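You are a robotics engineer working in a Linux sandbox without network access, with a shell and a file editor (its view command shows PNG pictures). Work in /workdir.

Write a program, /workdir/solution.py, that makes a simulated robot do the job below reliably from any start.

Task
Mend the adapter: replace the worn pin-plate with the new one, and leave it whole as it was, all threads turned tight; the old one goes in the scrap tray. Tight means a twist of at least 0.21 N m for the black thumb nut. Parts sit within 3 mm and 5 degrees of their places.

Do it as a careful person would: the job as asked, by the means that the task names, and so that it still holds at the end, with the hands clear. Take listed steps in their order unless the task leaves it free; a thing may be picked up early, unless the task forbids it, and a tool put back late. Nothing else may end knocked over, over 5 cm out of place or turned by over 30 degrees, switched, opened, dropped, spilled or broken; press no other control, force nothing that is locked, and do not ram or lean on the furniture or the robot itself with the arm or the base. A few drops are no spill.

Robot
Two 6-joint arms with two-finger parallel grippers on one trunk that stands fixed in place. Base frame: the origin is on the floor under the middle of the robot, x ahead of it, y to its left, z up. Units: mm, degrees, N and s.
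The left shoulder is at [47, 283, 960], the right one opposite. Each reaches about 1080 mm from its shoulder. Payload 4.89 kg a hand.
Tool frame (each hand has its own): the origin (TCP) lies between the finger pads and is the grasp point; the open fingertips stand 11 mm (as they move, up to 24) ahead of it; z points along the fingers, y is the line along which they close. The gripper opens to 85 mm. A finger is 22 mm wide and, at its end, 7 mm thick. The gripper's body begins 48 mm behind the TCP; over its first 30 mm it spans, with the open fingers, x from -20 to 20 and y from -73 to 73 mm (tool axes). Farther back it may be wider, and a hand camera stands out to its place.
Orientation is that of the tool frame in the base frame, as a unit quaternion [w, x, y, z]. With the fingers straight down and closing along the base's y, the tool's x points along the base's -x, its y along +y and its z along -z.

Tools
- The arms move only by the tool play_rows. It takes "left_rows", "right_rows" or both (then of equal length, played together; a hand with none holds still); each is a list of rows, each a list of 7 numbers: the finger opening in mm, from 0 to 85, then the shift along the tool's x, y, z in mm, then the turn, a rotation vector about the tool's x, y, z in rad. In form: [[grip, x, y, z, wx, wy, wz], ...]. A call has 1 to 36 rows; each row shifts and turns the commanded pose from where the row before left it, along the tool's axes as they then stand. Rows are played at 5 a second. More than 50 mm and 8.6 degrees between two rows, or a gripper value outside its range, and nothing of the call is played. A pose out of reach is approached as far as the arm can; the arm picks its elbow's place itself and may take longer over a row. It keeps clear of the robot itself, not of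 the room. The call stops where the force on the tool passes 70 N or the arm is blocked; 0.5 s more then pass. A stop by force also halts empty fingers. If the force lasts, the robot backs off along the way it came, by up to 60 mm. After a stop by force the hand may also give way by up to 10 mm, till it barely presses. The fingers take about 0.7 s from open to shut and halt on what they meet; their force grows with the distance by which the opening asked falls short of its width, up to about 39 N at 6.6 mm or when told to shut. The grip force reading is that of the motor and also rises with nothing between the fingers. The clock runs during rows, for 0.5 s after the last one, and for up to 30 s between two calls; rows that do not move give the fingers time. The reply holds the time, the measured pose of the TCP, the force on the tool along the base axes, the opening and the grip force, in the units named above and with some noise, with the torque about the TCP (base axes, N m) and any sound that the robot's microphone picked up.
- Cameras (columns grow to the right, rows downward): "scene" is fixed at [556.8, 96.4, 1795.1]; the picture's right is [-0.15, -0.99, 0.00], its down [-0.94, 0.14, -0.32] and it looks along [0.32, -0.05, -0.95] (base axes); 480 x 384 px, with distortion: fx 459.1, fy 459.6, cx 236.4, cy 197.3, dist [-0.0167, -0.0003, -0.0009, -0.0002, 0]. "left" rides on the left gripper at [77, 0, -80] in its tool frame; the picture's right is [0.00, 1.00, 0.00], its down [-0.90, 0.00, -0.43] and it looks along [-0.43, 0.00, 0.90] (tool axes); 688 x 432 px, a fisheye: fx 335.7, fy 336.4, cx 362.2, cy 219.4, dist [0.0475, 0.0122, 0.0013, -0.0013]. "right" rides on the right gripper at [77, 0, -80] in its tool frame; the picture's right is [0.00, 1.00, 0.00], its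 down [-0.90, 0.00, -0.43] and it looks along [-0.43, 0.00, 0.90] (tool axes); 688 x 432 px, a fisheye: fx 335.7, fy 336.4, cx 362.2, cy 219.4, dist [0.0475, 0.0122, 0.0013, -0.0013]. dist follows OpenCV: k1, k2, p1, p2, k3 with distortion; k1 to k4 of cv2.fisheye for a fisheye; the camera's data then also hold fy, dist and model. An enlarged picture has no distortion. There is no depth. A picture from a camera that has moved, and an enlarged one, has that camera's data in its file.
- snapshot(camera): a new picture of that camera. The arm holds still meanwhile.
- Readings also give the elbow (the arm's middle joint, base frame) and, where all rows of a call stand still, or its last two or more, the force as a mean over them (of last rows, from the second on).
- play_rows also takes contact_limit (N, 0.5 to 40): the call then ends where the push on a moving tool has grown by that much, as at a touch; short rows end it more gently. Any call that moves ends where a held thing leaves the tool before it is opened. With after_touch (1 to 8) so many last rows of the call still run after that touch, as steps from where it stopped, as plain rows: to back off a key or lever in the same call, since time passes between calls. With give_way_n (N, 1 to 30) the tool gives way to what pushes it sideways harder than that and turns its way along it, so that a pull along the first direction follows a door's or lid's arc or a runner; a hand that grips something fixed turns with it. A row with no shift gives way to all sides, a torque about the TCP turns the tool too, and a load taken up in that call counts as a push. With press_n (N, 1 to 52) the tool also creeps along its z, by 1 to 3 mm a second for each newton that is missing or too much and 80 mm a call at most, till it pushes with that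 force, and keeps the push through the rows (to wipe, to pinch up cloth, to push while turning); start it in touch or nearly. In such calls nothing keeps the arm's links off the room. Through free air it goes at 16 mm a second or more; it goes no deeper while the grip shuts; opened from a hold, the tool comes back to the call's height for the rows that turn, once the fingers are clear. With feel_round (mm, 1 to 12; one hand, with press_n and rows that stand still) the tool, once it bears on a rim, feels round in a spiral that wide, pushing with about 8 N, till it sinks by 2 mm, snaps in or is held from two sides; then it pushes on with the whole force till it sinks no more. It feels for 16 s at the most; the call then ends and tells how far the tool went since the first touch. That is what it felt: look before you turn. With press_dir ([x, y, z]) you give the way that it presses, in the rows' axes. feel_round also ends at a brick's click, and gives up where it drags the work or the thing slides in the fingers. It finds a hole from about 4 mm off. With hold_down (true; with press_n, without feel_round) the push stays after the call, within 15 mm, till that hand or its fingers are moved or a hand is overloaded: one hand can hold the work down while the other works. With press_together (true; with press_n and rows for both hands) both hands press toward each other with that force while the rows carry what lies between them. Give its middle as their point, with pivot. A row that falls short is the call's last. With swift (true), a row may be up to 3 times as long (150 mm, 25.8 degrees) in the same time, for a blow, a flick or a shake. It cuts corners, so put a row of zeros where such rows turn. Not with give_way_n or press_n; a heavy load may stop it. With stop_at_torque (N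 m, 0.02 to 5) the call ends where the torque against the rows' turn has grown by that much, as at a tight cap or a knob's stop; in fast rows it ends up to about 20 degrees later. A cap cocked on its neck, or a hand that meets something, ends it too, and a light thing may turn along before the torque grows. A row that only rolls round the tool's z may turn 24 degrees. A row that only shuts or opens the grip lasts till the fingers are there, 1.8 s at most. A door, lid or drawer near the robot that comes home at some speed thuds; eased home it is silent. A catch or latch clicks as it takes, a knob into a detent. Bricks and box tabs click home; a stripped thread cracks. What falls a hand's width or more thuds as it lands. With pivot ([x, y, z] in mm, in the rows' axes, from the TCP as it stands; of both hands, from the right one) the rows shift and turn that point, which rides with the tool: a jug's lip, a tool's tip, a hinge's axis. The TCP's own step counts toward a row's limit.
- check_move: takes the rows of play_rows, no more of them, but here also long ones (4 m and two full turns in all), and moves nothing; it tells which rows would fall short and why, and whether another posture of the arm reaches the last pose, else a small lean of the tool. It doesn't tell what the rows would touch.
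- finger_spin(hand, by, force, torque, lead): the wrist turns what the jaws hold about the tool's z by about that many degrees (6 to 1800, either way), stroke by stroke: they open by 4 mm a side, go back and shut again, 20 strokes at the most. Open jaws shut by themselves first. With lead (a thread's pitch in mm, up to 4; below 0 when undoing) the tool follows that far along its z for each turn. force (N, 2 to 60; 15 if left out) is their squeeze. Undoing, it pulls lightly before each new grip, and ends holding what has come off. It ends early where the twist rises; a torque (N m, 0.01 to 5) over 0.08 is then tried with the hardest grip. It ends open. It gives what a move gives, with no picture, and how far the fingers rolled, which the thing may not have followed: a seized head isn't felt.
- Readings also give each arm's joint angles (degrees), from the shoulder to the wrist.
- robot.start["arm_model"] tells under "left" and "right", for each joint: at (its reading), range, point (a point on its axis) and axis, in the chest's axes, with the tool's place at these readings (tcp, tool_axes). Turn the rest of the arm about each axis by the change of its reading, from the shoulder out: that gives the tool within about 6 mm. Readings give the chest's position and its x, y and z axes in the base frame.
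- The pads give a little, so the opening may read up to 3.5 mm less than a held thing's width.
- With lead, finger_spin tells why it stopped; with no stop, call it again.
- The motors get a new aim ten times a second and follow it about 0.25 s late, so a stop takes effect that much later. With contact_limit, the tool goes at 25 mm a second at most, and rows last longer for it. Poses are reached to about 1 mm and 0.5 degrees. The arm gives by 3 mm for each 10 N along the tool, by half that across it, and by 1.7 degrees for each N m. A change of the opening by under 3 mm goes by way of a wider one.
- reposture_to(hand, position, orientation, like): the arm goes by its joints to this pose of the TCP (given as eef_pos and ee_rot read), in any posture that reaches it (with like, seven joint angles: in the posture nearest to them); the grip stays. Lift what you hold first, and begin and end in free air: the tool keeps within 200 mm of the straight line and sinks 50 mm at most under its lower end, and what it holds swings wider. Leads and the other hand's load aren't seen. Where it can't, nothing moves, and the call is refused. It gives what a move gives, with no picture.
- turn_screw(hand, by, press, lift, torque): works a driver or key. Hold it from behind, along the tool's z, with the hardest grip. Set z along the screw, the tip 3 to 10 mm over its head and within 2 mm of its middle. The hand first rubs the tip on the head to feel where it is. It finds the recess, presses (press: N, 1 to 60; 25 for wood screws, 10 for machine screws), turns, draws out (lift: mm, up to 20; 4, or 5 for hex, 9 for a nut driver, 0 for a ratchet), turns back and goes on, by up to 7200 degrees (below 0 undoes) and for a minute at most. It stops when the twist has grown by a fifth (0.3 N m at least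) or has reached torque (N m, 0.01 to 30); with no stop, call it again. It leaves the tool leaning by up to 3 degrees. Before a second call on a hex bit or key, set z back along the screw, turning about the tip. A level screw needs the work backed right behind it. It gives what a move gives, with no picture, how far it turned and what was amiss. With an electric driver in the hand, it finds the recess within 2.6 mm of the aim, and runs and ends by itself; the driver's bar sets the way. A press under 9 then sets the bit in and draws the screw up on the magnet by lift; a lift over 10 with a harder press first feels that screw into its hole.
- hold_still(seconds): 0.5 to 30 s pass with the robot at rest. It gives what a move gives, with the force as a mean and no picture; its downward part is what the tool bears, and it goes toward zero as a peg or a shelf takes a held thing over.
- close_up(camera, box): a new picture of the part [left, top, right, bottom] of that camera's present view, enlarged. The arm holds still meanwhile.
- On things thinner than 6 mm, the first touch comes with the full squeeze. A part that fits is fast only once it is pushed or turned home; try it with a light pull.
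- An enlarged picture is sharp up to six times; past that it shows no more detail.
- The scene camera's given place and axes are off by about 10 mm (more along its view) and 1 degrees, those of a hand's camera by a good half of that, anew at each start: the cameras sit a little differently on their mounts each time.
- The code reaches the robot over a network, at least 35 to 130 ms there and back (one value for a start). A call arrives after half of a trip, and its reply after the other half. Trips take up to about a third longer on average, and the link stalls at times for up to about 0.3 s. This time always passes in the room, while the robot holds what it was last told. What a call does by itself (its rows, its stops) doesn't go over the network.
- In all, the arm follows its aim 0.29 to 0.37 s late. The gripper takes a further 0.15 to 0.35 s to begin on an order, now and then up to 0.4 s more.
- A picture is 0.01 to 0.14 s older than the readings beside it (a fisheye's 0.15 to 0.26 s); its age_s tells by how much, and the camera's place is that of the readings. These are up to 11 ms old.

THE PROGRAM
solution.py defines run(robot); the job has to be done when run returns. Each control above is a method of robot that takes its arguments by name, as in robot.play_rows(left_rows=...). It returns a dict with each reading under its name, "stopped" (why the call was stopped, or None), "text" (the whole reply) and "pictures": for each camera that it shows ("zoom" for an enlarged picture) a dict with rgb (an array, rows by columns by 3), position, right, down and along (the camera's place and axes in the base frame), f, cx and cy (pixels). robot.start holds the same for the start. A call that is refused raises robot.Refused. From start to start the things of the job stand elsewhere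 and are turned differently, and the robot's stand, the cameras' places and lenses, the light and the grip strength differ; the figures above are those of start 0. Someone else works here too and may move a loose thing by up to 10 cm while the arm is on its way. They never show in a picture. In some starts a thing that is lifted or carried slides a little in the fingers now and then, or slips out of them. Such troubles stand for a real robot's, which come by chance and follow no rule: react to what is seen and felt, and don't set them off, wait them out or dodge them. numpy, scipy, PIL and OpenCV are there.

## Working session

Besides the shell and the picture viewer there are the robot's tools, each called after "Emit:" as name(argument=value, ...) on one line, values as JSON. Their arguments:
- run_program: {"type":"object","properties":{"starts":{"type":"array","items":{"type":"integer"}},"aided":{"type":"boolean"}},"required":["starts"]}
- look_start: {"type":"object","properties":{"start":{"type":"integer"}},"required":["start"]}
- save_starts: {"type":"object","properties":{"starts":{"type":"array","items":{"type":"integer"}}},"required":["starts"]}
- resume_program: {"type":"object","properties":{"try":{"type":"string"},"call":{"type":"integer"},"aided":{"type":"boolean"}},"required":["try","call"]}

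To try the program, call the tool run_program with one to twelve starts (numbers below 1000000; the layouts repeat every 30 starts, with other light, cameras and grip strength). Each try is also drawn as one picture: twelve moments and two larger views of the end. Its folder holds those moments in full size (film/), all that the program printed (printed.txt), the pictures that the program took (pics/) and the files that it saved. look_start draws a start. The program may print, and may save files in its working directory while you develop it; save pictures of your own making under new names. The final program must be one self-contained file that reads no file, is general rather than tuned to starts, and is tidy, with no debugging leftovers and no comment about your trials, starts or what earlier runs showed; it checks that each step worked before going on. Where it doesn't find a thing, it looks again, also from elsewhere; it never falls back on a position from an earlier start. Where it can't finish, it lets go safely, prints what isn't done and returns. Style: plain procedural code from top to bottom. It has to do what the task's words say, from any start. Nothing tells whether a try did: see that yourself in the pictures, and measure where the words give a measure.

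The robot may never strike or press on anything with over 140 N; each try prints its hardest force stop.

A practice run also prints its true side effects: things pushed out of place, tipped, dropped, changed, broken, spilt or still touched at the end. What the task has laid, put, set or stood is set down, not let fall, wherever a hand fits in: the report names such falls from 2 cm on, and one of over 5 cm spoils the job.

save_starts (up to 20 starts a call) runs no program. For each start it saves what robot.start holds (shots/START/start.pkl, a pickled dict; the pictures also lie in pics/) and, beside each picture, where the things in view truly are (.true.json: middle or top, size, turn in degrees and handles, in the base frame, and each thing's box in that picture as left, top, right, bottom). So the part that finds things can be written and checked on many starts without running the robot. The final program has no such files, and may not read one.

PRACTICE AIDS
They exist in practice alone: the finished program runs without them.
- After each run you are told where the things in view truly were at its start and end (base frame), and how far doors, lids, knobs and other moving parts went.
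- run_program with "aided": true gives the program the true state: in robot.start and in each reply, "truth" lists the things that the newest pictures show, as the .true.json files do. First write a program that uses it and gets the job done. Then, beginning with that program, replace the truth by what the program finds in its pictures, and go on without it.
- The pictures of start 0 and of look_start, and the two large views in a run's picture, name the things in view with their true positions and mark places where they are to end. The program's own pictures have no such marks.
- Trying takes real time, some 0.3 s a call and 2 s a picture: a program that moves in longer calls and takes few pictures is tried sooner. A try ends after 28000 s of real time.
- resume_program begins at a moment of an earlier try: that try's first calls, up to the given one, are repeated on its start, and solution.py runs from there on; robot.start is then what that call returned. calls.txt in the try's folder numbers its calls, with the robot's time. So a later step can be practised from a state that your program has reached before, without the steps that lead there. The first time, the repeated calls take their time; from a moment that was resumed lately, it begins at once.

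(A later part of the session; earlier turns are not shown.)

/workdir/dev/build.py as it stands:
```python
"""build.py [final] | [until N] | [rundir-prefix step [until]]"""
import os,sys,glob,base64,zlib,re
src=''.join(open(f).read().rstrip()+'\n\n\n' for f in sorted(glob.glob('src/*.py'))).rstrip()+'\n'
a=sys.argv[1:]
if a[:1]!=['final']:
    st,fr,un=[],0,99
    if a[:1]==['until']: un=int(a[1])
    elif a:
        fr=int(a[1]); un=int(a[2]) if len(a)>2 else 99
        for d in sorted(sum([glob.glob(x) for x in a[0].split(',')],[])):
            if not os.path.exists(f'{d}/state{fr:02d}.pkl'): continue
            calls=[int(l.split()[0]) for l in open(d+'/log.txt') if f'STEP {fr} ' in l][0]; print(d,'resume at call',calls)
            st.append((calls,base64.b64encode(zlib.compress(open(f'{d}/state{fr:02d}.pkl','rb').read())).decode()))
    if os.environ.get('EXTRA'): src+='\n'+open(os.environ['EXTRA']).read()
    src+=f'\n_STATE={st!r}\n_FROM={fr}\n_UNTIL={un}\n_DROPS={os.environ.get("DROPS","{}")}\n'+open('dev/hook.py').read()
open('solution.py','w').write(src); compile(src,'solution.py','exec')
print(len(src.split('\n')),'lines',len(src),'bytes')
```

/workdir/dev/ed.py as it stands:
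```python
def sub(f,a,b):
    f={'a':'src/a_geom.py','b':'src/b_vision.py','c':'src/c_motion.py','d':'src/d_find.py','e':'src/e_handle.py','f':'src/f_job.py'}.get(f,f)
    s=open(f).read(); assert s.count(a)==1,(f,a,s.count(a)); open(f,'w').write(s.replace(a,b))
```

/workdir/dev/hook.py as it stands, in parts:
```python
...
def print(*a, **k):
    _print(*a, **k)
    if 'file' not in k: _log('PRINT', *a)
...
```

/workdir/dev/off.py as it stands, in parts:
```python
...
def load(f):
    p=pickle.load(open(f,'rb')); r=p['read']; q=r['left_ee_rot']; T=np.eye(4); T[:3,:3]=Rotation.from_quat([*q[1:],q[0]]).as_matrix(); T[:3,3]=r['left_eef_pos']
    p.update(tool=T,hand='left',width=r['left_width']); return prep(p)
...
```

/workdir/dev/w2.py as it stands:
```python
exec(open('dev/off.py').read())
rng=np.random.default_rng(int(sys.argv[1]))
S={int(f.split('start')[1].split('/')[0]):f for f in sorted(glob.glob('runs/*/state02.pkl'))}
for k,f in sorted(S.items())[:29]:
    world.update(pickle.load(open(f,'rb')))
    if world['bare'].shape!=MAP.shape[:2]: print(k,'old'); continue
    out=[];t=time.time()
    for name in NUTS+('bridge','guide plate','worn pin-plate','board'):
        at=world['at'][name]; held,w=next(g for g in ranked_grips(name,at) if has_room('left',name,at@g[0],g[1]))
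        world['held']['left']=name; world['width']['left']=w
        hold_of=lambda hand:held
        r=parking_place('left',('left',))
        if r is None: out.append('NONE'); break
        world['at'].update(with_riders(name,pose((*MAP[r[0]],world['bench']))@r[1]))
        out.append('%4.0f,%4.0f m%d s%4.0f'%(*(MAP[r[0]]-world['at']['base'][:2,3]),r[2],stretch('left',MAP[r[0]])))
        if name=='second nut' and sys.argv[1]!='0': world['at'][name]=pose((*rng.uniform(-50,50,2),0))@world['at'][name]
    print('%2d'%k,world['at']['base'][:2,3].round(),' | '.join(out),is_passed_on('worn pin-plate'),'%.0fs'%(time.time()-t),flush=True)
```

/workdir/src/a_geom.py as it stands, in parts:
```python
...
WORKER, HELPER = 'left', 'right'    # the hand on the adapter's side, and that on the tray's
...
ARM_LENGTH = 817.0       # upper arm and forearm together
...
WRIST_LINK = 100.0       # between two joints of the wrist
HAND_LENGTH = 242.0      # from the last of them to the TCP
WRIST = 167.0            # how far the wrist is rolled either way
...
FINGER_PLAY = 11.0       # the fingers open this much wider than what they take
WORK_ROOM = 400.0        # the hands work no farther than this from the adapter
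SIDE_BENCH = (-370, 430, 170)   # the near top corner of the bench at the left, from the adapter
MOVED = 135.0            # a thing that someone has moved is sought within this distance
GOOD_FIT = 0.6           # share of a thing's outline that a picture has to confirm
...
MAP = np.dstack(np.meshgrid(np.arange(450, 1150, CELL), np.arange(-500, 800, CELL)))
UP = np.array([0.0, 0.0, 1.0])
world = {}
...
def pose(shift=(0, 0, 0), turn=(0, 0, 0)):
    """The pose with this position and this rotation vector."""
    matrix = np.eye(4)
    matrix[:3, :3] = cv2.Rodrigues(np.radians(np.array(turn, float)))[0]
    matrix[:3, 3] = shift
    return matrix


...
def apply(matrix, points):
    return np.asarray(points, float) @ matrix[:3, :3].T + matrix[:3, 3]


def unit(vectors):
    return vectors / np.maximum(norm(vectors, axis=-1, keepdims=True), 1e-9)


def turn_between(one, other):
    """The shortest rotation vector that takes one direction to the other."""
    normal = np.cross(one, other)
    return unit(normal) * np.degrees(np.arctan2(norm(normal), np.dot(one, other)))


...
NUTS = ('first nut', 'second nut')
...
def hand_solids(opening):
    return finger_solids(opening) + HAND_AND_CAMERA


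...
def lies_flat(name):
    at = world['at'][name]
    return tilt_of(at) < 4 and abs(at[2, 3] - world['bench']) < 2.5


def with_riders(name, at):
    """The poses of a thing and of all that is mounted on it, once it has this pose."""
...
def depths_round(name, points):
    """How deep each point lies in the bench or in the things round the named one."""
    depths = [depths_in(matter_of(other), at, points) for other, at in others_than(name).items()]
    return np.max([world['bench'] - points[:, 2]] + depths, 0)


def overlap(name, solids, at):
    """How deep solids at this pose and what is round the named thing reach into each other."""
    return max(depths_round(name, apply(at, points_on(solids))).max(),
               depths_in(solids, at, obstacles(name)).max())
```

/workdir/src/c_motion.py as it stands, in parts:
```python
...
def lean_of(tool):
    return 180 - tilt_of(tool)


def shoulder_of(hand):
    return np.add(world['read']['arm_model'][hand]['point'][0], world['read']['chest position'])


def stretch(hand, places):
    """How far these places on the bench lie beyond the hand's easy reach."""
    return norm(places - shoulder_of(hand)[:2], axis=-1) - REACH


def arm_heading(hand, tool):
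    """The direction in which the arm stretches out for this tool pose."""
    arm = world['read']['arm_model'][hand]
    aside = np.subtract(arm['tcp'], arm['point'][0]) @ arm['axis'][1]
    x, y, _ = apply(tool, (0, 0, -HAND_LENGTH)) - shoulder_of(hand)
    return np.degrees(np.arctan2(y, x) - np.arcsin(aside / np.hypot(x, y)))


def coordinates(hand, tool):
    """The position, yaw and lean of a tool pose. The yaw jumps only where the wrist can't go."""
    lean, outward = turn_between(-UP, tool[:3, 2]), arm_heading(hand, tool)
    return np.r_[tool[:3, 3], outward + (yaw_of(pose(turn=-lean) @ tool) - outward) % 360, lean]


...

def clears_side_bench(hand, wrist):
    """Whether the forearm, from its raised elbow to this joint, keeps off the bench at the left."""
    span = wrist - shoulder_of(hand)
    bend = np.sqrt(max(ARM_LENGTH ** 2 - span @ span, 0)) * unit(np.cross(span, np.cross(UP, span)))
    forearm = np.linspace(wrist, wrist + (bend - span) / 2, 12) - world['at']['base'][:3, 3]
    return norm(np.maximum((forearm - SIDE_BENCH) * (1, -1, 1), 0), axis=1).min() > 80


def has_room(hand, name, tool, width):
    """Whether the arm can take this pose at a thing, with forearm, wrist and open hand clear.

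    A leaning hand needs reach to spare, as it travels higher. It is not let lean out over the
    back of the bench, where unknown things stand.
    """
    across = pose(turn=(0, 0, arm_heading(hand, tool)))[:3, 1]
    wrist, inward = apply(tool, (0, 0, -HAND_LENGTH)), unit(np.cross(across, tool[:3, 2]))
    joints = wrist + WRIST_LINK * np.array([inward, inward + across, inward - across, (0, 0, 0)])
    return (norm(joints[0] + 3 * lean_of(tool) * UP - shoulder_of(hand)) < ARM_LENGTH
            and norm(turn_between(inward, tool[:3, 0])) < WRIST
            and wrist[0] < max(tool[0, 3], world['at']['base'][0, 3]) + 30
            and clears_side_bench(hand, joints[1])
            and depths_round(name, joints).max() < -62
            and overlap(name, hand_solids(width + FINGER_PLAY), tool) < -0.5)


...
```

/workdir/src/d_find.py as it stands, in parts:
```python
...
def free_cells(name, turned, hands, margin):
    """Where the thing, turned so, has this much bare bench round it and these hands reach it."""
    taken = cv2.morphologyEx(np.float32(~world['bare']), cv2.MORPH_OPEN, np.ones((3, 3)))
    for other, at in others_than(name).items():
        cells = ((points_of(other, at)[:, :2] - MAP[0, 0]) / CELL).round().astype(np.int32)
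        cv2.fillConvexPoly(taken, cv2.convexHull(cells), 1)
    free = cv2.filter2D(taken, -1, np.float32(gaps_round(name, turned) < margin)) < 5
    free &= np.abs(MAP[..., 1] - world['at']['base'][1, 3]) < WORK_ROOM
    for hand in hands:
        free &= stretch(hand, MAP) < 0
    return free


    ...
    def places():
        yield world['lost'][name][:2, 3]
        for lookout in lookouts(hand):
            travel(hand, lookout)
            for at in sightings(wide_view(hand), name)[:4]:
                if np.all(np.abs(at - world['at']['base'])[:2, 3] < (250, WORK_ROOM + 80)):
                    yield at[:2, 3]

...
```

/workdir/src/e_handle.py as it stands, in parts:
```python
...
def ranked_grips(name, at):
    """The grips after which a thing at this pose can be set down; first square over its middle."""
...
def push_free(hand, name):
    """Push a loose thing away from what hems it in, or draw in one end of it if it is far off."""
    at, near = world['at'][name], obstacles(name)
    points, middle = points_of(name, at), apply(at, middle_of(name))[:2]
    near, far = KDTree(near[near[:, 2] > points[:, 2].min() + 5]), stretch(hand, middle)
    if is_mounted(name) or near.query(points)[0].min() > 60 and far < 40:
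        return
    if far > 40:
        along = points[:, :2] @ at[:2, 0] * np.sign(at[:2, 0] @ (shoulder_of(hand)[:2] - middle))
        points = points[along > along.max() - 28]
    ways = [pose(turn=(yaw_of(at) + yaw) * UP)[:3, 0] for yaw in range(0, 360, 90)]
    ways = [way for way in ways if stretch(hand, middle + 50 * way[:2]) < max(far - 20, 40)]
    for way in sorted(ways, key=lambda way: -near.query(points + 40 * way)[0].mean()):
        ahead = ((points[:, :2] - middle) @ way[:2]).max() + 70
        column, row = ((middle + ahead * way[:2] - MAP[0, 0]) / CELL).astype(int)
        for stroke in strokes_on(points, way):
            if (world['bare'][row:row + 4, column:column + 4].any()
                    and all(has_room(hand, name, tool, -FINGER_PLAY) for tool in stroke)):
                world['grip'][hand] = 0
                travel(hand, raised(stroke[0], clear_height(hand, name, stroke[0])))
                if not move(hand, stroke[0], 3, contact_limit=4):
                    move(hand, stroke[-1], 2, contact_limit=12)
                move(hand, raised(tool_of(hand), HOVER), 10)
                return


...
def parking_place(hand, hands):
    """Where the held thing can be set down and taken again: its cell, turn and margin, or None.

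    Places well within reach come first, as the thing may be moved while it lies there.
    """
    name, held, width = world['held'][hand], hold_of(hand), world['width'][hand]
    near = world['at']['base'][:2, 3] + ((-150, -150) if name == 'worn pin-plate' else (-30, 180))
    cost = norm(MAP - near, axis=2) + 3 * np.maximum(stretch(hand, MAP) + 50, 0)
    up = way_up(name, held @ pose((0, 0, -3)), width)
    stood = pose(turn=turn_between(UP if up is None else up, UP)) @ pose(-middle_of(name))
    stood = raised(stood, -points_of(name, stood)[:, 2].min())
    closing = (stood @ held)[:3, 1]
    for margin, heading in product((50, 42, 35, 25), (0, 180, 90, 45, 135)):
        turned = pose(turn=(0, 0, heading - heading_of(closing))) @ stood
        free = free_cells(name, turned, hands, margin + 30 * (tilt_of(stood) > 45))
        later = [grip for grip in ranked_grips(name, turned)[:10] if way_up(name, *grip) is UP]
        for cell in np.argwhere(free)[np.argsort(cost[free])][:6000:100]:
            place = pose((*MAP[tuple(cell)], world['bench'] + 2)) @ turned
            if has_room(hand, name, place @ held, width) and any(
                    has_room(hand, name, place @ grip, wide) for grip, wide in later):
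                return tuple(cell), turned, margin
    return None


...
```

View /workdir/dev/o.png

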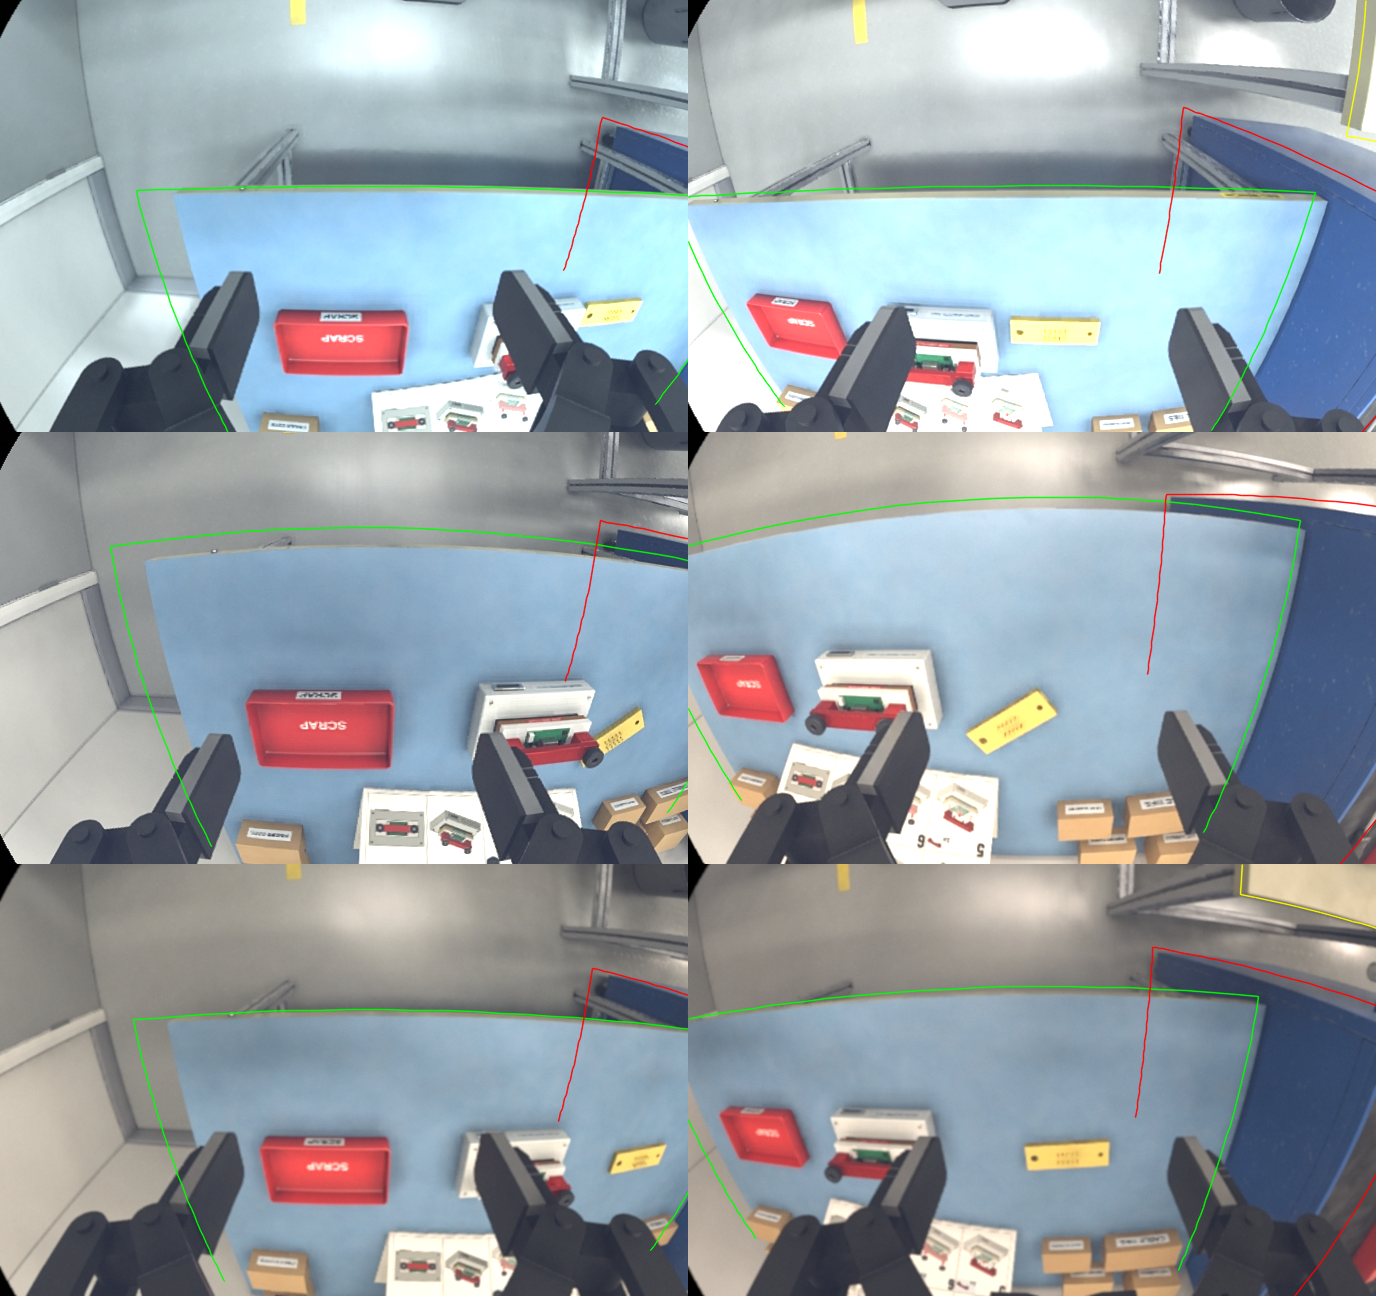

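```bash
cd /workdir && cat > /tmp/e3.py <<'E'
exec(open('dev/ed.py').read())
s=open('src/c_motion.py').read()
old=s[s.index('def clears_side_bench'):s.index('def has_room')]
new='''def clears_furniture(hand, wrist):
    """Whether the forearm, from its raised elbow to this joint, keeps off the furniture."""
    span = wrist - shoulder_of(hand)
    bend = np.sqrt(max(ARM_LENGTH ** 2 - span @ span, 0)) * unit(np.cross(span, np.cross(UP, span)))
    forearm = np.linspace(wrist, wrist + (bend - span) / 2, 12) - world['at']['base'][:3, 3]
    gaps = norm(np.maximum((forearm - SIDE_BENCH) * (1, -1, 1), 0), axis=1)
    return min(gaps.min(), CABINET - forearm[:, 1].max()) > 80


'''
sub('c',old,new)
sub('c','and clears_side_bench(','and clears_furniture(')
sub('c','def arm_heading(','''def remoteness(hand, places):
    """How far these places lie beyond the hand's easy reach, or beyond the work room's sides."""
    aside = np.abs(places[..., 1] - world['at']['base'][1, 3])
    return np.maximum(stretch(hand, places), aside - WORK_ROOM)


def arm_heading(''')
sub('a',"SIDE_BENCH = (-370, 430, 170)   # the near top corner of the bench at the left, from the adapter\n",
"CABINET = 590.0          # from the adapter to the cabinet at its left\nSIDE_BENCH = (-370, 430, 170)   # from the adapter to the top corner of the next bench\n")
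sub('d',"""    free &= np.abs(MAP[..., 1] - world['at']['base'][1, 3]) < WORK_ROOM
    for hand in hands:
        free &= stretch(hand, MAP) < 0
""","""    for hand in hands:
        free &= remoteness(hand, MAP) < 0
""")
sub('e',"3 * np.maximum(stretch(hand, MAP) + 50, 0)","3 * np.maximum(remoteness(hand, MAP) + 50, 0)")
sub('e',"+ 5]), stretch(hand, middle)","+ 5]), remoteness(hand, middle)")
sub('e',"and far < 40:","and far < 30:")
sub('e',"if far > 40:","if far > 30:")
sub('e',"if stretch(hand, middle + 50 * way[:2]) < max(far - 20, 40)]","if remoteness(hand, middle + 50 * way[:2]) < max(far - 20, 30)]")
E
python /tmp/e3.py && awk 'length>100' src/*.py; cat > dev/w7.py <<'E'
exec(open('dev/off.py').read())
done=[]
def travel(hand,end): done.append(end)
def move(hand,end,*a,**k): done.append(end)
for f in ('runs/036_start2/state02.pkl','runs/036_start10/state02.pkl'):
 for name in ('first nut','guide plate'):
  for dx,dy in ((-190,400),(-190,450),(-120,450),(-120,490),(0,450),(0,490),(90,450)):
    out=[]
    for yaw in (0,10,20,45,90,135,170):
        world.update(pickle.load(open(f,'rb'))); world['bare'][:]=True
        if name!='new pin-plate': del world['at']['new pin-plate']
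        at=pose(world['at']['base'][:3,3]+(dx,dy,0),yaw*UP); world['at'].update(with_riders(name,at))
        g=next((g for g in ranked_grips(name,at) if has_room('left',name,at@g[0],g[1])),None)
        if g is not None: out.append('G%2.0f %3.0f    '%(lean_of(at@g[0]),g[0][0,3])); continue
        done.clear(); push_free('left',name)
        if not done: out.append('none       '); continue
        out.append('P%2.0f y%3.0f %3.0f'%(lean_of(done[1]),coordinates('left',done[1])[3]%360,(done[2]-done[1])[1,3]))
    print('%-12s'%name,'%4d %d'%(dx,dy),' | '.join(out),flush=True)
E
time python dev/w7.py
```

```text
first nut    -190 400 G 0  -0     | G 0   0     | G 0   0     | G 0   0     | G 0  -0     | G 0  -0     | G 0  -0    
first nut    -190 450 G 0  -0     | G 0   0     | G 0   0     | G 0   0     | G 0  -0     | G 0  -0     | G 0  -0    
first nut    -120 450 G 0  -3     | G 0   2     | G 0   2     | G 0   0     | G 0  -2     | G 0  -4     | G 0  -3    
first nut    -120 490 G15   0     | G15   0     | G15  -0     | G15  -0     | G15  -0     | G15   0     | G15   0    
first nut       0 450 G15  -0     | G15  -0     | G15  -0     | G15  -0     | G15  -0     | G15   0     | G15   0    
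first nut       0 490 G15  -0     | G15  -0     | G15  -0     | G15  -0     | G15  -0     | G15  -0     | G15   0    
first nut      90 450 G15  -0     | G15  -0     | G15  -0     | G15  -0     | G15  -0     | G15   0     | G15   0    
guide plate  -190 400 G 0  -0     | G 0  -0     | G 0  -0     | G 0  -0     | G 0  -0     | G 0  -0     | G 0  -0    
guide plate  -190 450 G 0  -0     | G 0  -0     | G 0  -0     | G 0  -0     | G 0  -0     | G 0  -0     | G 0  -0    
guide plate  -120 450 G 0 -40     | G 0 -20     | G 0 -20     | G 0 -20     | G 0 -20     | G 0 -20     | G 0 -40    
guide plate  -120 490 P25 y270 -66 | P25 y280 -65 | P15 y290 -62 | G 0 -58     | G 0 -58     | G15  -5     | none       
guide plate     0 450 P15 y270 -66 | G 0 -58     | G 0 -40     | G 0 -20     | G 0 -20     | G 0 -20     | P15 y260 -65
guide plate     0 490 P25 y270 -66 | P25 y280 -65 | G30 -27     | G15  -5     | G 0 -58     | none        | P25 y260 -65
guide plate    90 450 P15 y270 -66 | G 0 -66     | G 0 -40     | G 0 -20     | G 0 -20     | G 0 -40     | P15 y260 -65
first nut    -190 400 G 0  -0     | G 0   0     | G 0   0     | G 0   0     | G 0  -0     | G 0  -0     | G 0  -0    
first nut    -190 450 G 0  -0     | G 0   0     | G 0   0     | G 0   0     | G 0  -0     | G 0  -0     | G 0  -0    
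first nut    -120 450 G 0  -0     | G 0   0     | G 0   0     | G 0   0     | G 0  -0     | G 0  -0     | G 0  -0    
first nut    -120 490 G15   0     | G15   0     | G15   0     | G15  -0     | G15  -0     | G15   0     | G15   0    
first nut       0 450 G 0  -0     | G 0   0     | G 0   0     | G 0   0     | G 0  -0     | G 0  -0     | G 0  -0    
first nut       0 490 G15  -0     | G15  -0     | G15  -0     | G15  -0     | G15  -0     | G15   0     | G15   0    
first nut      90 450 G 0  -0     | G 0   0     | G 0   0     | G 0   0     | G 0  -0     | G 0  -0     | G 0  -0    
guide plate  -190 400 G 0  -0     | G 0  -0     | G 0  -0     | G 0  -0     | G 0  -0     | G 0  -0     | G 0  -0    
guide plate  -190 450 G 0  -0     | G 0  -0     | G 0  -0     | G 0  -0     | G 0  -0     | G 0  -0     | G 0  -0    
guide plate  -120 450 G 0  -0     | G 0  -0     | G 0  -0     | G 0  -0     | G 0  -0     | G 0  -0     | G 0  -0    
guide plate  -120 490 G 0 -66     | G 0 -40     | G 0 -40     | G 0 -20     | G 0 -20     | G 0 -20     | P15 y260 -65
guide plate     0 450 G 0  -0     | G 0  -0     | G 0  -0     | G 0  -0     | G 0  -0     | G 0  -0     | G 0  -0    
guide plate     0 490 P15 y270 -66 | G15 -45     | G 0 -58     | G 0 -40     | G 0 -40     | G 0 -40     | P25 y260 -65
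guide plate    90 450 G 0  -0     | G 0  -0     | G 0  -0     | G 0  -0     | G 0  -0     | G 0  -0     | G 0  -0    
real	0m42.976s
user	0m42.850s
sys	0m0.180s
```

```bash
cd /workdir && sed -i "s/stretch('left'/remoteness('left'/" dev/w2.py && python dev/w2.py 0
```

```text
 0 [885. 105.]  -30, 213 m50 s -63 |  -12, 290 m50 s -52 | -120,  -7 m50 s -90 | -102, 373 m50 s -27 | -167,-195 m50 s -33 |   23, 388 m50 s -12 True 3s
 1 [885. 105.]  -47, 165 m50 s -73 |  -80, 240 m50 s-116 | -125, 112 m50 s-136 | -165, 340 m50 s -60 | -152,-145 m50 s -50 |  -35, 337 m50 s -63 True 2s
 2 [835.  55.] -105, 190 m50 s-172 | -120, 110 m50 s-162 | -100, 325 m50 s -75 | -137, -25 m50 s-118 | -167,-215 m50 s -25 |  -15, 345 m50 s -55 True 2s
 3 [835. 155.]  -30, 180 m50 s-115 | -110, 180 m50 s-194 | -120,  45 m50 s-174 | -160, 310 m50 s -90 | -150,-150 m50 s-115 |   75, 225 m50 s -14 True 2s
 4 [835. 105.]  -20, 202 m50 s-102 | -100, 207 m50 s-181 |   40, 317 m50 s -50 |  -50, 340 m50 s -60 | -150,-150 m50 s -86 | -152, 300 m50 s-100 True 2s
 5 [835. 105.]   25, 237 m50 s -61 | -120, 117 m50 s-181 | -157, 250 m50 s-150 |  -57, 347 m50 s -53 | -150,-150 m50 s -86 |   43, 337 m50 s -47 True 2s
 6 [835.  55.]  -30, 180 m50 s -97 | -110, 180 m50 s-175 | -120,  45 m50 s-136 | -160, 310 m50 s -90 | -150,-150 m50 s -55 |   57, 227 m50 s -21 True 2s
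 7 [835. 105.]  -48, 188 m50 s-126 |  -30, 268 m50 s-118 | -125, 180 m50 s-201 | -135, -10 m50 s-147 | -150,-200 m50 s -55 | -110, 335 m50 s -65 True 2s
 8 [835. 105.]  -30, 180 m50 s-108 | -110, 180 m50 s-186 | -120,  45 m50 s-157 | -160, 310 m50 s -90 | -150,-150 m50 s -86 |   57, 180 m50 s -22 True 3s
 9 [885. 155.]  -30, 180 m50 s -65 | -110, 180 m50 s-145 | -125,  45 m50 s-131 | -138,-145 m50 s -64 | -175, 290 m42 s-110 | -178,-292 m42 s -10 False 3s
10 [835. 205.]  -30, 180 m50 s-119 | -107, 160 m50 s-195 |   48, 210 m50 s -43 | -135,  25 m50 s-197 | -150,-165 m50 s-134 |   -2, 360 m50 s -40 True 2s
11 [835. 105.]   38, 192 m50 s -43 |   28, 272 m50 s -61 | -152, 205 m50 s-195 |  -62, 357 m50 s -43 | -150,-150 m50 s -86 | -162,  45 m50 s-196 True 3s
12 [835. 105.]  -97, 140 m50 s-165 |   35, 155 m50 s -40 | -122,   7 m50 s-144 |   65, 377 m50 s -23 | -150,-183 m50 s -66 |  -52, 350 m50 s -50 True 3s
13 [835. 155.]  -30, 180 m50 s-115 | -110, 180 m50 s-194 |  -73, 313 m50 s -87 | -135,  45 m50 s-188 | -150,-150 m50 s-115 |   57, 183 m50 s -28 True 3s
14 [835. 205.]  -30, 180 m50 s-119 | -110, 180 m50 s-199 |  -65, 310 m50 s -90 | -135,  45 m50 s-203 | -150,-150 m50 s-141 | -150, 277 m50 s-123 True 3s
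15 [835. 105.]  -73, 192 m50 s-152 |  -53, 270 m50 s-130 | -150, 180 m50 s-220 | -135, -10 m50 s-147 | -150,-200 m50 s -55 | -133, 335 m50 s -65 True 2s
16 [885. 105.]  -30, 180 m50 s -59 |  -45, 257 m50 s -83 | -123, 252 m50 s-148 |   17, 382 m50 s -18 | -153,-145 m50 s -50 |  -95, 395 m50 s  -5 True 3s
17 [835. 155.]  -43, 233 m50 s-132 |   37, 245 m50 s -52 | -120, 273 m50 s-127 | -140, -15 m50 s-171 | -150,-205 m50 s -83 |  -30, 333 m50 s -67 True 3s
18 [885. 105.]  -30, 180 m50 s -59 |  -47, 257 m50 s -85 | -120, 162 m50 s-144 | -135, 352 m50 s -48 | -155,-148 m50 s -51 |  -12, 355 m50 s -45 True 2s
19 [885. 155.]  -28, 255 m50 s -67 | -108, 262 m50 s-138 | -173, 152 m50 s-203 | -135, -38 m50 s-112 | -170,-228 m50 s -45 |  -30, 355 m50 s -45 True 3s
20 [885. 105.]  -50, 170 m50 s -77 |  -57, 250 m50 s -95 | -127, 150 m50 s-148 | -147, 340 m50 s -60 | -152,-145 m50 s -50 |  -22, 347 m50 s -53 True 3s
21 [885. 105.] -105, 138 m50 s-123 | -160, 198 m50 s-190 | -120,   3 m50 s -94 |   12, 370 m50 s -26 | -165,-185 m50 s -37 | -170, 368 m50 s -32 True 2s
22 [885. 105.]  -30, 180 m50 s -59 | -110, 180 m50 s-137 | -120,  45 m50 s-110 | -140, 315 m50 s -85 | -155,-148 m50 s -51 | -182, 175 m35 s-207 True 3s
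23 [885. 105.]  -30, 180 m50 s -59 | -110, 180 m50 s-137 |  -75, 312 m50 s -88 | -135,  45 m50 s-124 | -153,-145 m50 s -50 | -160, 275 m50 s-125 True 3s
24 [885. 105.]  -30, 180 m50 s -59 | -110, 180 m50 s-137 | -120,  45 m50 s-110 | -153,-145 m50 s -50 | -183,  20 m25 s-158 | -175, 397 m42 s  -3 True 5s
26 [885. 105.]  -30, 180 m50 s -59 | -110, 180 m50 s-137 | -122,  45 m50 s-112 | -152,-145 m50 s -50 | -175, 290 m42 s-110 | -100, 255 m25 s-137 False 4s
27 [835. 205.]  -87, 180 m50 s-177 |  -52, 258 m50 s-141 | -165, 180 m50 s-220 |   40, 328 m50 s -42 | -150,-150 m50 s-141 | -125, 335 m50 s -65 True 2s
28 [885. 105.]  -80, 153 m50 s-102 | -120, 225 m50 s-154 | -158,  95 m50 s-162 |  -98, 360 m50 s -40 | -155,-147 m50 s -51 | -183, 290 m35 s-110 True 3s
29 [835. 105.] -112, 127 m50 s-176 |   38, 267 m50 s -51 |  -37, 357 m50 s -43 | -135,  -8 m50 s-148 | -150,-198 m50 s -57 | -122, 347 m50 s -53 True 2s
```

```bash
cd /workdir && cat > dev/extra5.py <<'E'
_did=set(); _take=take; _lim=(REACH,ARM_LENGTH,CABINET,WORK_ROOM); _cut={}
_bg=best_grip; _cf=clears_furniture
def clears_furniture(hand,wrist):
    global ARM_LENGTH
    a=ARM_LENGTH; ARM_LENGTH=_lim[1]
    try: return _cf(hand,wrist)
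    finally: ARM_LENGTH=a
def best_grip(hand,name):
    global REACH,ARM_LENGTH,CABINET,WORK_ROOM
    at=world['at'][name]
    if hand==WORKER and lies_flat(name) and name not in _did and name not in NUTS:
        _did.add(name)
        r=85-stretch(hand,at[:2,3]); c=480-(at-world['at']['base'])[1,3]
        _cut[name]=(r,r,0,0) if abs(at[1,0])>0.7 else (0,0,c,c)
    REACH,ARM_LENGTH,CABINET,WORK_ROOM=np.subtract(_lim,_cut.get(name,0))
    try: return _bg(hand,name)
    finally: REACH,ARM_LENGTH,CABINET,WORK_ROOM=_lim
def take(hand,name):
    _take(hand,name); _cut.pop(name,0)
E
EXTRA=dev/extra5.py python dev/build.py until 10
```

```text
1741 lines 78252 bytes
```

Emit:
run_program(starts=[4,10,29,23,14], aided=true)

```text
start 4: the program ran to its end; ended at 814 s after 337 calls; force stops 0; side effects: none; picture: runs/037_start4/film.png
truly, at the start (base frame, mm): pin-plate middle [718.0, 218.0, 751.0], turned -173.0 degrees; white guide plate middle [835.0, 105.0, 811.0], turned -90.0 degrees; green reference board middle [835.0, 105.0, 819.0], turned -90.0 degrees; red hold-down bridge middle [835.0, 105.0, 828.0], turned -90.0 degrees; black thumb nut middle [835.0, 161.0, 852.0], turned -90.0 degrees; black thumb nut middle [835.0, 49.0, 852.0], turned -90.0 degrees; worn pin-plate middle [835.0, 105.0, 801.0], turned -90.0 degrees; scrap tray top [845.0, -205.0, 744.0], turned -90.0 degrees
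truly, at the end (base frame, mm): pin-plate middle [718.0, 218.0, 751.0], turned -173.0 degrees; white guide plate middle [784.0, 446.0, 749.0], turned -90.0 degrees; green reference board middle [784.0, 446.0, 757.0], turned -90.0 degrees; red hold-down bridge middle [876.0, 422.0, 756.0], turned -90.0 degrees; black thumb nut middle [815.0, 309.0, 748.0], turned -162.0 degrees; black thumb nut middle [735.0, 313.0, 748.0], turned -153.0 degrees; worn pin-plate middle [685.0, -44.0, 751.0], turned -90.0 degrees; scrap tray top [845.0, -205.0, 744.0], turned -90.0 degrees
Trying again: the fingers cannot get at the new pin-plate.
Trying again: the fingers cannot get at the new pin-plate.
Trying again: the fingers cannot get at the new pin-plate.
Trying again: the fingers cannot get at the new pin-plate.
Trying again: the fingers cannot get at the new pin-plate.
Trying again: the fingers cannot get at the new pin-plate.
Trying again: the fingers cannot get at the new pin-plate.
Trying again: the fingers cannot get at the new pin-plate.
Trying again: the fingers cannot get at the new pin-plate.
Trying again: the fingers cannot get at the new pin-plate.
Trying again: the fingers cannot get at the new pin-plate.
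Trying again: the fingers cannot get at the new pin-plate.
Trying again: the fingers cannot get at the new pin-plate.
Trying again: the fingers cannot get at the new pin-plate.
Stopped: the new pin-plate could not be put in place. Not done: fit the new pin-plate; fit the guide plate; fit the board; fit the bridge; fit the second nut; fit the first nut; pass the worn pin-plate to the other hand; check the adapter; put the worn pin-plate in the scrap tray

start 10: the program ran to its end; ended at 785 s after 343 calls; force stops 0; side effects: none; picture: runs/037_start10/film.png
truly, at the start (base frame, mm): pin-plate middle [733.0, 504.0, 751.0], turned 99.0 degrees; white guide plate middle [835.0, 205.0, 811.0], turned -90.0 degrees; green reference board middle [835.0, 205.0, 819.0], turned -90.0 degrees; red hold-down bridge middle [835.0, 205.0, 828.0], turned -90.0 degrees; black thumb nut middle [835.0, 261.0, 852.0], turned -90.0 degrees; black thumb nut middle [835.0, 149.0, 852.0], turned -90.0 degrees; worn pin-plate middle [835.0, 205.0, 801.0], turned -90.0 degrees; scrap tray top [845.0, -105.0, 744.0], turned -90.0 degrees; scrap tray middle [845.0, -105.0, 757.0], turned -90.0 degrees
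truly, at the end (base frame, mm): pin-plate middle [733.0, 504.0, 751.0], turned 99.0 degrees; white guide plate middle [700.0, 229.0, 749.0], turned -90.0 degrees; green reference board middle [700.0, 229.0, 757.0], turned -90.0 degrees; red hold-down bridge middle [883.0, 415.0, 756.0], turned -90.0 degrees; black thumb nut middle [805.0, 387.0, 748.0], turned -165.0 degrees; black thumb nut middle [727.0, 365.0, 748.0], turned -164.0 degrees; worn pin-plate middle [683.0, 40.0, 751.0], turned -90.0 degrees; scrap tray top [845.0, -105.0, 744.0], turned -90.0 degrees; adapter base middle [833.0, 205.0, 798.0], turned -90.0 degrees
Trying again: the fingers cannot get at the new pin-plate.
Trying again: the fingers cannot get at the new pin-plate.
Trying again: the fingers cannot get at the new pin-plate.
Trying again: the fingers cannot get at the new pin-plate.
Trying again: the fingers cannot get at the new pin-plate.
Trying again: the fingers cannot get at the new pin-plate.
Trying again: the fingers cannot get at the new pin-plate.
Trying again: the fingers cannot get at the new pin-plate.
Trying again: the fingers cannot get at the new pin-plate.
Trying again: the fingers cannot get at the new pin-plate.
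Trying again: the fingers cannot get at the new pin-plate.
Trying again: the fingers cannot get at the new pin-plate.
Trying again: the fingers cannot get at the new pin-plate.
Trying again: the fingers cannot get at the new pin-plate.
Stopped: the new pin-plate could not be put in place. Not done: fit the new pin-plate; fit the guide plate; fit the board; fit the bridge; fit the second nut; fit the first nut; pass the worn pin-plate to the other hand; check the adapter; put the worn pin-plate in the scrap tray

start 29: the program ran to its end; ended at 793 s after 345 calls; force stops 0; side effects: none; picture: runs/037_start29/film.png
truly, at the start (base frame, mm): pin-plate middle [750.0, 322.0, 751.0], turned 163.0 degrees; white guide plate middle [835.0, 105.0, 811.0], turned -90.0 degrees; green reference board middle [835.0, 105.0, 819.0], turned -90.0 degrees; red hold-down bridge middle [835.0, 105.0, 828.0], turned -90.0 degrees; black thumb nut middle [835.0, 161.0, 852.0], turned -90.0 degrees; black thumb nut middle [835.0, 49.0, 852.0], turned -90.0 degrees; worn pin-plate middle [835.0, 105.0, 801.0], turned -90.0 degrees; scrap tray top [845.0, -205.0, 744.0], turned -90.0 degrees; adapter base middle [833.0, 105.0, 798.0], turned -90.0 degrees
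truly, at the end (base frame, mm): pin-plate middle [750.0, 322.0, 751.0], turned 163.0 degrees; white guide plate middle [699.0, 99.0, 749.0], turned -90.0 degrees; green reference board middle [699.0, 99.0, 757.0], turned -90.0 degrees; red hold-down bridge middle [797.0, 461.0, 756.0], turned -90.0 degrees; black thumb nut middle [725.0, 233.0, 748.0], turned -160.0 degrees; black thumb nut middle [872.0, 373.0, 748.0], turned -152.0 degrees; worn pin-plate middle [684.0, -93.0, 751.0], turned -90.0 degrees; scrap tray top [845.0, -205.0, 744.0], turned -90.0 degrees; white weighing cup middle [360.0, 710.0, 930.0], turned 0.0 degrees
Trying again: the fingers cannot get at the new pin-plate.
Trying again: the fingers cannot get at the new pin-plate.
Trying again: the fingers cannot get at the new pin-plate.
Trying again: the fingers cannot get at the new pin-plate.
Trying again: the fingers cannot get at the new pin-plate.
Trying again: the fingers cannot get at the new pin-plate.
Trying again: the fingers cannot get at the new pin-plate.
Trying again: the fingers cannot get at the new pin-plate.
Trying again: the fingers cannot get at the new pin-plate.
Trying again: the fingers cannot get at the new pin-plate.
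Trying again: the fingers cannot get at the new pin-plate.
Trying again: the fingers cannot get at the new pin-plate.
Trying again: the fingers cannot get at the new pin-plate.
Trying again: the fingers cannot get at the new pin-plate.
Stopped: the new pin-plate could not be put in place. Not done: fit the new pin-plate; fit the guide plate; fit the board; fit the bridge; fit the second nut; fit the first nut; pass the worn pin-plate to the other hand; check the adapter; put the worn pin-plate in the scrap tray

start 23: the program ran to its end; ended at 721 s after 321 calls; force stops 0; side effects: none; picture: runs/037_start23/film.png
truly, at the start (base frame, mm): pin-plate middle [926.0, 373.0, 751.0], turned 119.0 degrees; white guide plate middle [885.0, 105.0, 811.0], turned -90.0 degrees; green reference board middle [885.0, 105.0, 819.0], turned -90.0 degrees; red hold-down bridge middle [885.0, 105.0, 828.0], turned -90.0 degrees; black thumb nut middle [885.0, 161.0, 852.0], turned -90.0 degrees; black thumb nut middle [885.0, 49.0, 852.0], turned -90.0 degrees; worn pin-plate middle [885.0, 105.0, 801.0], turned -90.0 degrees; scrap tray top [895.0, -205.0, 744.0], turned -90.0 degrees; scrap tray middle [895.0, -205.0, 757.0], turned -90.0 degrees
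truly, at the end (base frame, mm): pin-plate middle [885.0, 105.0, 801.0], turned -90.0 degrees; white guide plate middle [885.0, 105.0, 811.0], turned -90.0 degrees; green reference board middle [885.0, 105.0, 819.0], turned -90.0 degrees; red hold-down bridge middle [885.0, 105.0, 828.0], turned -90.0 degrees; black thumb nut middle [855.0, 285.0, 748.0], turned -161.0 degrees; black thumb nut middle [778.0, 305.0, 748.0], turned -155.0 degrees; worn pin-plate middle [732.0, -40.0, 751.0], turned -90.0 degrees; scrap tray top [895.0, -205.0, 744.0], turned -90.0 degrees; adapter base middle [883.0, 105.0, 798.0], turned -90.0 degrees; adapter leaflet middle [1106.0, 10.0, 873.0], turned -93.0 degrees; scrap tray middle [895.0, -205.0, 757.0], turned -90.0 degrees; carton of heat sleeves middle [1175.0, 425.0, 762.0], turned -88.0 degrees
Trying again: the fingers cannot get at the guide plate.
Trying again: the fingers cannot get at the bridge.

start 14: the program ran to its end; ended at 799 s after 339 calls; force stops 0; side effects: none; picture: runs/037_start14/film.png
truly, at the start (base frame, mm): pin-plate middle [862.0, 519.0, 751.0], turned 94.0 degrees; white guide plate middle [835.0, 205.0, 811.0], turned -90.0 degrees; green reference board middle [835.0, 205.0, 819.0], turned -90.0 degrees; red hold-down bridge middle [835.0, 205.0, 828.0], turned -90.0 degrees; black thumb nut middle [835.0, 261.0, 852.0], turned -90.0 degrees; black thumb nut middle [835.0, 149.0, 852.0], turned -90.0 degrees; worn pin-plate middle [835.0, 205.0, 801.0], turned -90.0 degrees; scrap tray top [845.0, -105.0, 744.0], turned -90.0 degrees; white weighing cup middle [360.0, 810.0, 930.0], turned 0.0 degrees
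truly, at the end (base frame, mm): pin-plate middle [862.0, 519.0, 751.0], turned 94.0 degrees; white guide plate middle [700.0, 249.0, 749.0], turned -90.0 degrees; green reference board middle [700.0, 249.0, 757.0], turned -90.0 degrees; red hold-down bridge middle [767.0, 516.0, 756.0], turned -90.0 degrees; black thumb nut middle [806.0, 386.0, 748.0], turned -167.0 degrees; black thumb nut middle [726.0, 385.0, 748.0], turned -159.0 degrees; worn pin-plate middle [684.0, 55.0, 751.0], turned -90.0 degrees; scrap tray top [845.0, -105.0, 744.0], turned -90.0 degrees; adapter base middle [833.0, 205.0, 798.0], turned -90.0 degrees
Trying again: the fingers cannot get at the new pin-plate.
Trying again: the fingers cannot get at the new pin-plate.
Trying again: the fingers cannot get at the new pin-plate.
Trying again: the fingers cannot get at the new pin-plate.
Trying again: the fingers cannot get at the new pin-plate.
Trying again: the fingers cannot get at the new pin-plate.
Trying again: the fingers cannot get at the new pin-plate.
Trying again: the fingers cannot get at the new pin-plate.
Trying again: the fingers cannot get at the new pin-plate.
Trying again: the fingers cannot get at the new pin-plate.
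Trying again: the fingers cannot get at the new pin-plate.
Trying again: the fingers cannot get at the new pin-plate.
Trying again: the fingers cannot get at the new pin-plate.
Trying again: the fingers cannot get at the new pin-plate.
Stopped: the new pin-plate could not be put in place. Not done: fit the new pin-plate; fit the guide plate; fit the board; fit the bridge; fit the second nut; fit the first nut; pass the worn pin-plate to the other hand; check the adapter; put the worn pin-plate in the scrap tray
```

```bash
cd /workdir; grep -E "STEP (7|8|10) |push_free|EXAMINE|PRINT|END|leant" runs/037_start23/log.txt | sed 's/  */ /g' | cut -c1-190; cat > dev/w8.py <<'E'
exec(open('dev/off.py').read())
exec(open('dev/extra5.py').read())
done=[]
def travel(hand,end): done.append(end)
def move(hand,end,*a,**k): done.append(end)
def reaches(h,e): return True
_hr=has_room
def has_room(hand,name,tool,width):
    ok=_hr(hand,name,tool,width)
    if width<0 and not ok:
        across = pose(turn=(0, 0, arm_heading(hand, tool)))[:3, 1]
        wrist, inward = apply(tool, (0, 0, -HAND_LENGTH)), unit(np.cross(across, tool[:3, 2]))
        joints = wrist + WRIST_LINK * np.array([inward, inward + across, inward - across, (0, 0, 0)])
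        c=dict(reach=norm(joints[0] + 3 * lean_of(tool) * UP - shoulder_of(hand)) < ARM_LENGTH,roll=norm(turn_between(inward, tool[:3, 0])) < WRIST,back=wrist[0] < max(tool[0, 3], world['at']['base'][0, 3]) + 30,furn=clears_furniture(hand, joints[1]),joints=depths_round(name, joints).max() < -62,hand=overlap(name, hand_solids(width + FINGER_PLAY), tool) < -0.5)
        print('   ',coordinates(hand,tool).round(),[k for k in c if not c[k]])
    return ok
for k in (4,10,29,14):
    world.update(pickle.load(open('runs/037_start%d/state07.pkl'%k,'rb'))); _did.clear(); done.clear()
    print(k,{n:a[:2,3].round() for n,a in world['at'].items()})
    try: best_grip('left','new pin-plate')
    except Trouble: print(len(done))
E
python dev/w8.py
```

```text
 181 398.1 STEP 7 bring left new pin-plate wall 643
 217 475.6 STEP 8 bring left guide plate wall 719
 218 481.5 travel push_free l 24 [831.9, 375.8, 794.0] [180.1 0.3 -25. ] q -6.8 F [0.4, 0.2, -0.1] Mz 0.01 w 0.0
 219 484.5 move push_free l 11 [832.9, 375.6, 768.2] [180.1 0.3 -25. ] q -6.8 F [0.0, 0.3, -0.1] Mz -0.01 w 0.0
 220 492.4 move push_free l 36 [766.7, 375.5, 766.7] [180.1 -0.1 -25. ] q -7.6 F [1.8, 0.1, 1.5] Mz 0.0 w 0.0
 221 494.2 move push_free l 5 [766.3, 375.5, 791.4] [180.1 -0.1 -25. ] q -7.6 F [-0.1, 0.3, 0.0] Mz 0.0 w 0.0
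 221 494.2 PRINT Trying again: the fingers cannot get at the guide plate.
 233 507.9 EXAMINE 032 guide plate [795. 440.] True [775.15 449.56 746.23] yaw 56 tilt 0 e 0.77 ([776.0, 449.0, 749.0], -124.0, 0) 26s
 245 538.3 EXAMINE 047 board [795. 440.] True [775.82 448.83 751.38] yaw 56 tilt 0 e 0.76 ([776.0, 449.0, 757.0], -124.0, 0) 14s
 280 621.8 STEP 10 bring left bridge wall 992
 281 628.0 travel push_free l 24 [795.4, 228.1, 794.9] [180.3 0.4 -14.9] q 5.1 F [-0.1, 0.5, -0.6] Mz 0.02 w 0.1
 282 631.0 move push_free l 11 [794.7, 229.1, 768.0] [180.3 0. -15.2] q 5.0 F [-0.4, 0.0, -0.6] Mz 0.01 w 0.1
 283 638.7 move push_free l 35 [730.4, 228.3, 767.4] [180.8 -0.1 -15.1] q 5.9 F [1.4, -0.2, 1.3] Mz -0.01 w 0.1
 284 640.5 move push_free l 5 [730.1, 228.3, 792.1] [180.8 -0.1 -15.1] q 5.9 F [-0.5, 0.4, 0.2] Mz 0.0 w 0.1
 284 640.5 PRINT Trying again: the fingers cannot get at the bridge.
 296 655.5 EXAMINE 068 bridge [765.31 170.27] True [708.1 224.41 756.41] yaw 96 tilt 0 e 0.71 ([709.0, 224.0, 756.0], -84.0, 0) 18s
 321 721.2 END wall 1173
4 {'base': array([835., 105.]), 'worn pin-plate': array([685., -45.]), 'guide plate': array([785., 445.]), 'board': array([785., 445.]), 'bridge': array([875., 422.]), 'first nut': array([815., 308.]), 'second nut': array([735., 312.]), 'scrap tray': array([ 845., -208.]), 'new pin-plate': array([717., 217.])}
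    [649. 250. 767. 277.  -0.   0.   0.] ['furn']
    [649. 250. 767.  97.   0.  -0.   0.] ['furn']
    [637. 249. 767. 277.   4. -30.   0.] ['furn']
    [637. 249. 767.  97.   4. -30.   0.] ['furn']
    [661. 252. 767. 277.  -4.  30.   0.] ['furn']
    [661. 252. 767.  97.  -4.  30.   0.] ['furn']
    [649. 247. 768. 277.  15.   2.  -0.] ['furn']
    [649. 247. 768.  97.  15.   2.  -0.] ['furn']
    [650. 245. 768. 277.  25.   3.  -0.] ['furn']
    [650. 245. 768.  97.  25.   3.  -0.] ['furn']
0
10 {'base': array([835., 205.]), 'worn pin-plate': array([685.,  40.]), 'guide plate': array([700., 230.]), 'board': array([700., 230.]), 'bridge': array([882., 415.]), 'first nut': array([805., 385.]), 'second nut': array([728., 365.]), 'scrap tray': array([ 845., -107.]), 'new pin-plate': array([733., 508.])}
    [765. 577. 767. 188.   0.   0.  -0.] ['reach']
    [765. 577. 767. 368.  -0.  -0.   0.] ['reach']
    [763. 589. 767. 188. -30.  -4.   0.] ['reach', 'furn']
    [763. 589. 767. 368. -30.  -4.   0.] ['reach', 'furn']
    [766. 565. 767. 188.  30.   4.  -0.] ['reach']
    [766. 565. 767. 368.  30.   4.  -0.] ['reach', 'roll']
    [761. 577. 768. 188.   2. -15.   0.] ['reach']
    [761. 577. 768. 368.   2. -15.   0.] ['reach']
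    [760. 576. 767. 188.   4. -25.   0.] ['furn']
    [760. 576. 767. 368.   4. -25.   0.] ['furn']
0
29 {'base': array([835., 105.]), 'worn pin-plate': array([685., -92.]), 'guide plate': array([700.,  98.]), 'board': array([700.,  98.]), 'bridge': array([798., 462.]), 'first nut': array([725., 232.]), 'second nut': array([872., 372.]), 'scrap tray': array([ 846., -207.]), 'new pin-plate': array([750., 323.])}
    [701. 380. 768. 253.   0.   0.  -0.] ['furn']
    [701. 380. 768.  73.  -0.  -0.   0.] ['furn']
    [689. 384. 767. 253.  -9. -29.   0.] ['furn']
    [689. 384. 767.  73.  -9. -29.   0.] ['furn']
    [712. 377. 767. 253.   9.  29.  -0.] ['furn']
    [712. 377. 767.  73.   9.  29.  -0.] ['furn']
    [700. 378. 768. 253.  14.  -4.   0.] ['furn']
    [700. 378. 768.  73.  14.  -4.   0.] ['furn']
    [700. 376. 768. 253.  24.  -7.   0.] ['furn']
    [700. 376. 768.  73.  24.  -7.   0.] ['furn']
0
14 {'base': array([835., 205.]), 'worn pin-plate': array([685.,  55.]), 'guide plate': array([700., 250.]), 'board': array([700., 250.]), 'bridge': array([768., 515.]), 'first nut': array([805., 385.]), 'second nut': array([725., 385.]), 'scrap tray': array([ 846., -107.]), 'new pin-plate': array([862., 524.])}
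    [905. 462. 767. 182.   0.   0.  -0.] ['reach']
    [905. 462. 767. 362.  -0.  -0.   0.] ['reach', 'roll']
    [905. 474. 767. 182. -30.  -1.   0.] ['reach']
    [905. 474. 767. 362. -30.  -1.   0.] ['reach']
    [906. 450. 767. 182.  30.   1.  -0.] ['reach']
    [906. 450. 767. 362.  30.   1.  -0.] ['reach', 'roll']
    [902. 462. 768. 182.   0. -15.   0.] ['reach']
    [902. 462. 768. 362.   0. -15.   0.] ['reach', 'roll']
    [901. 462. 767. 182.   1. -25.   0.] ['hand']
    [901. 462. 767. 362.   1. -25.   0.] ['roll']
0
```

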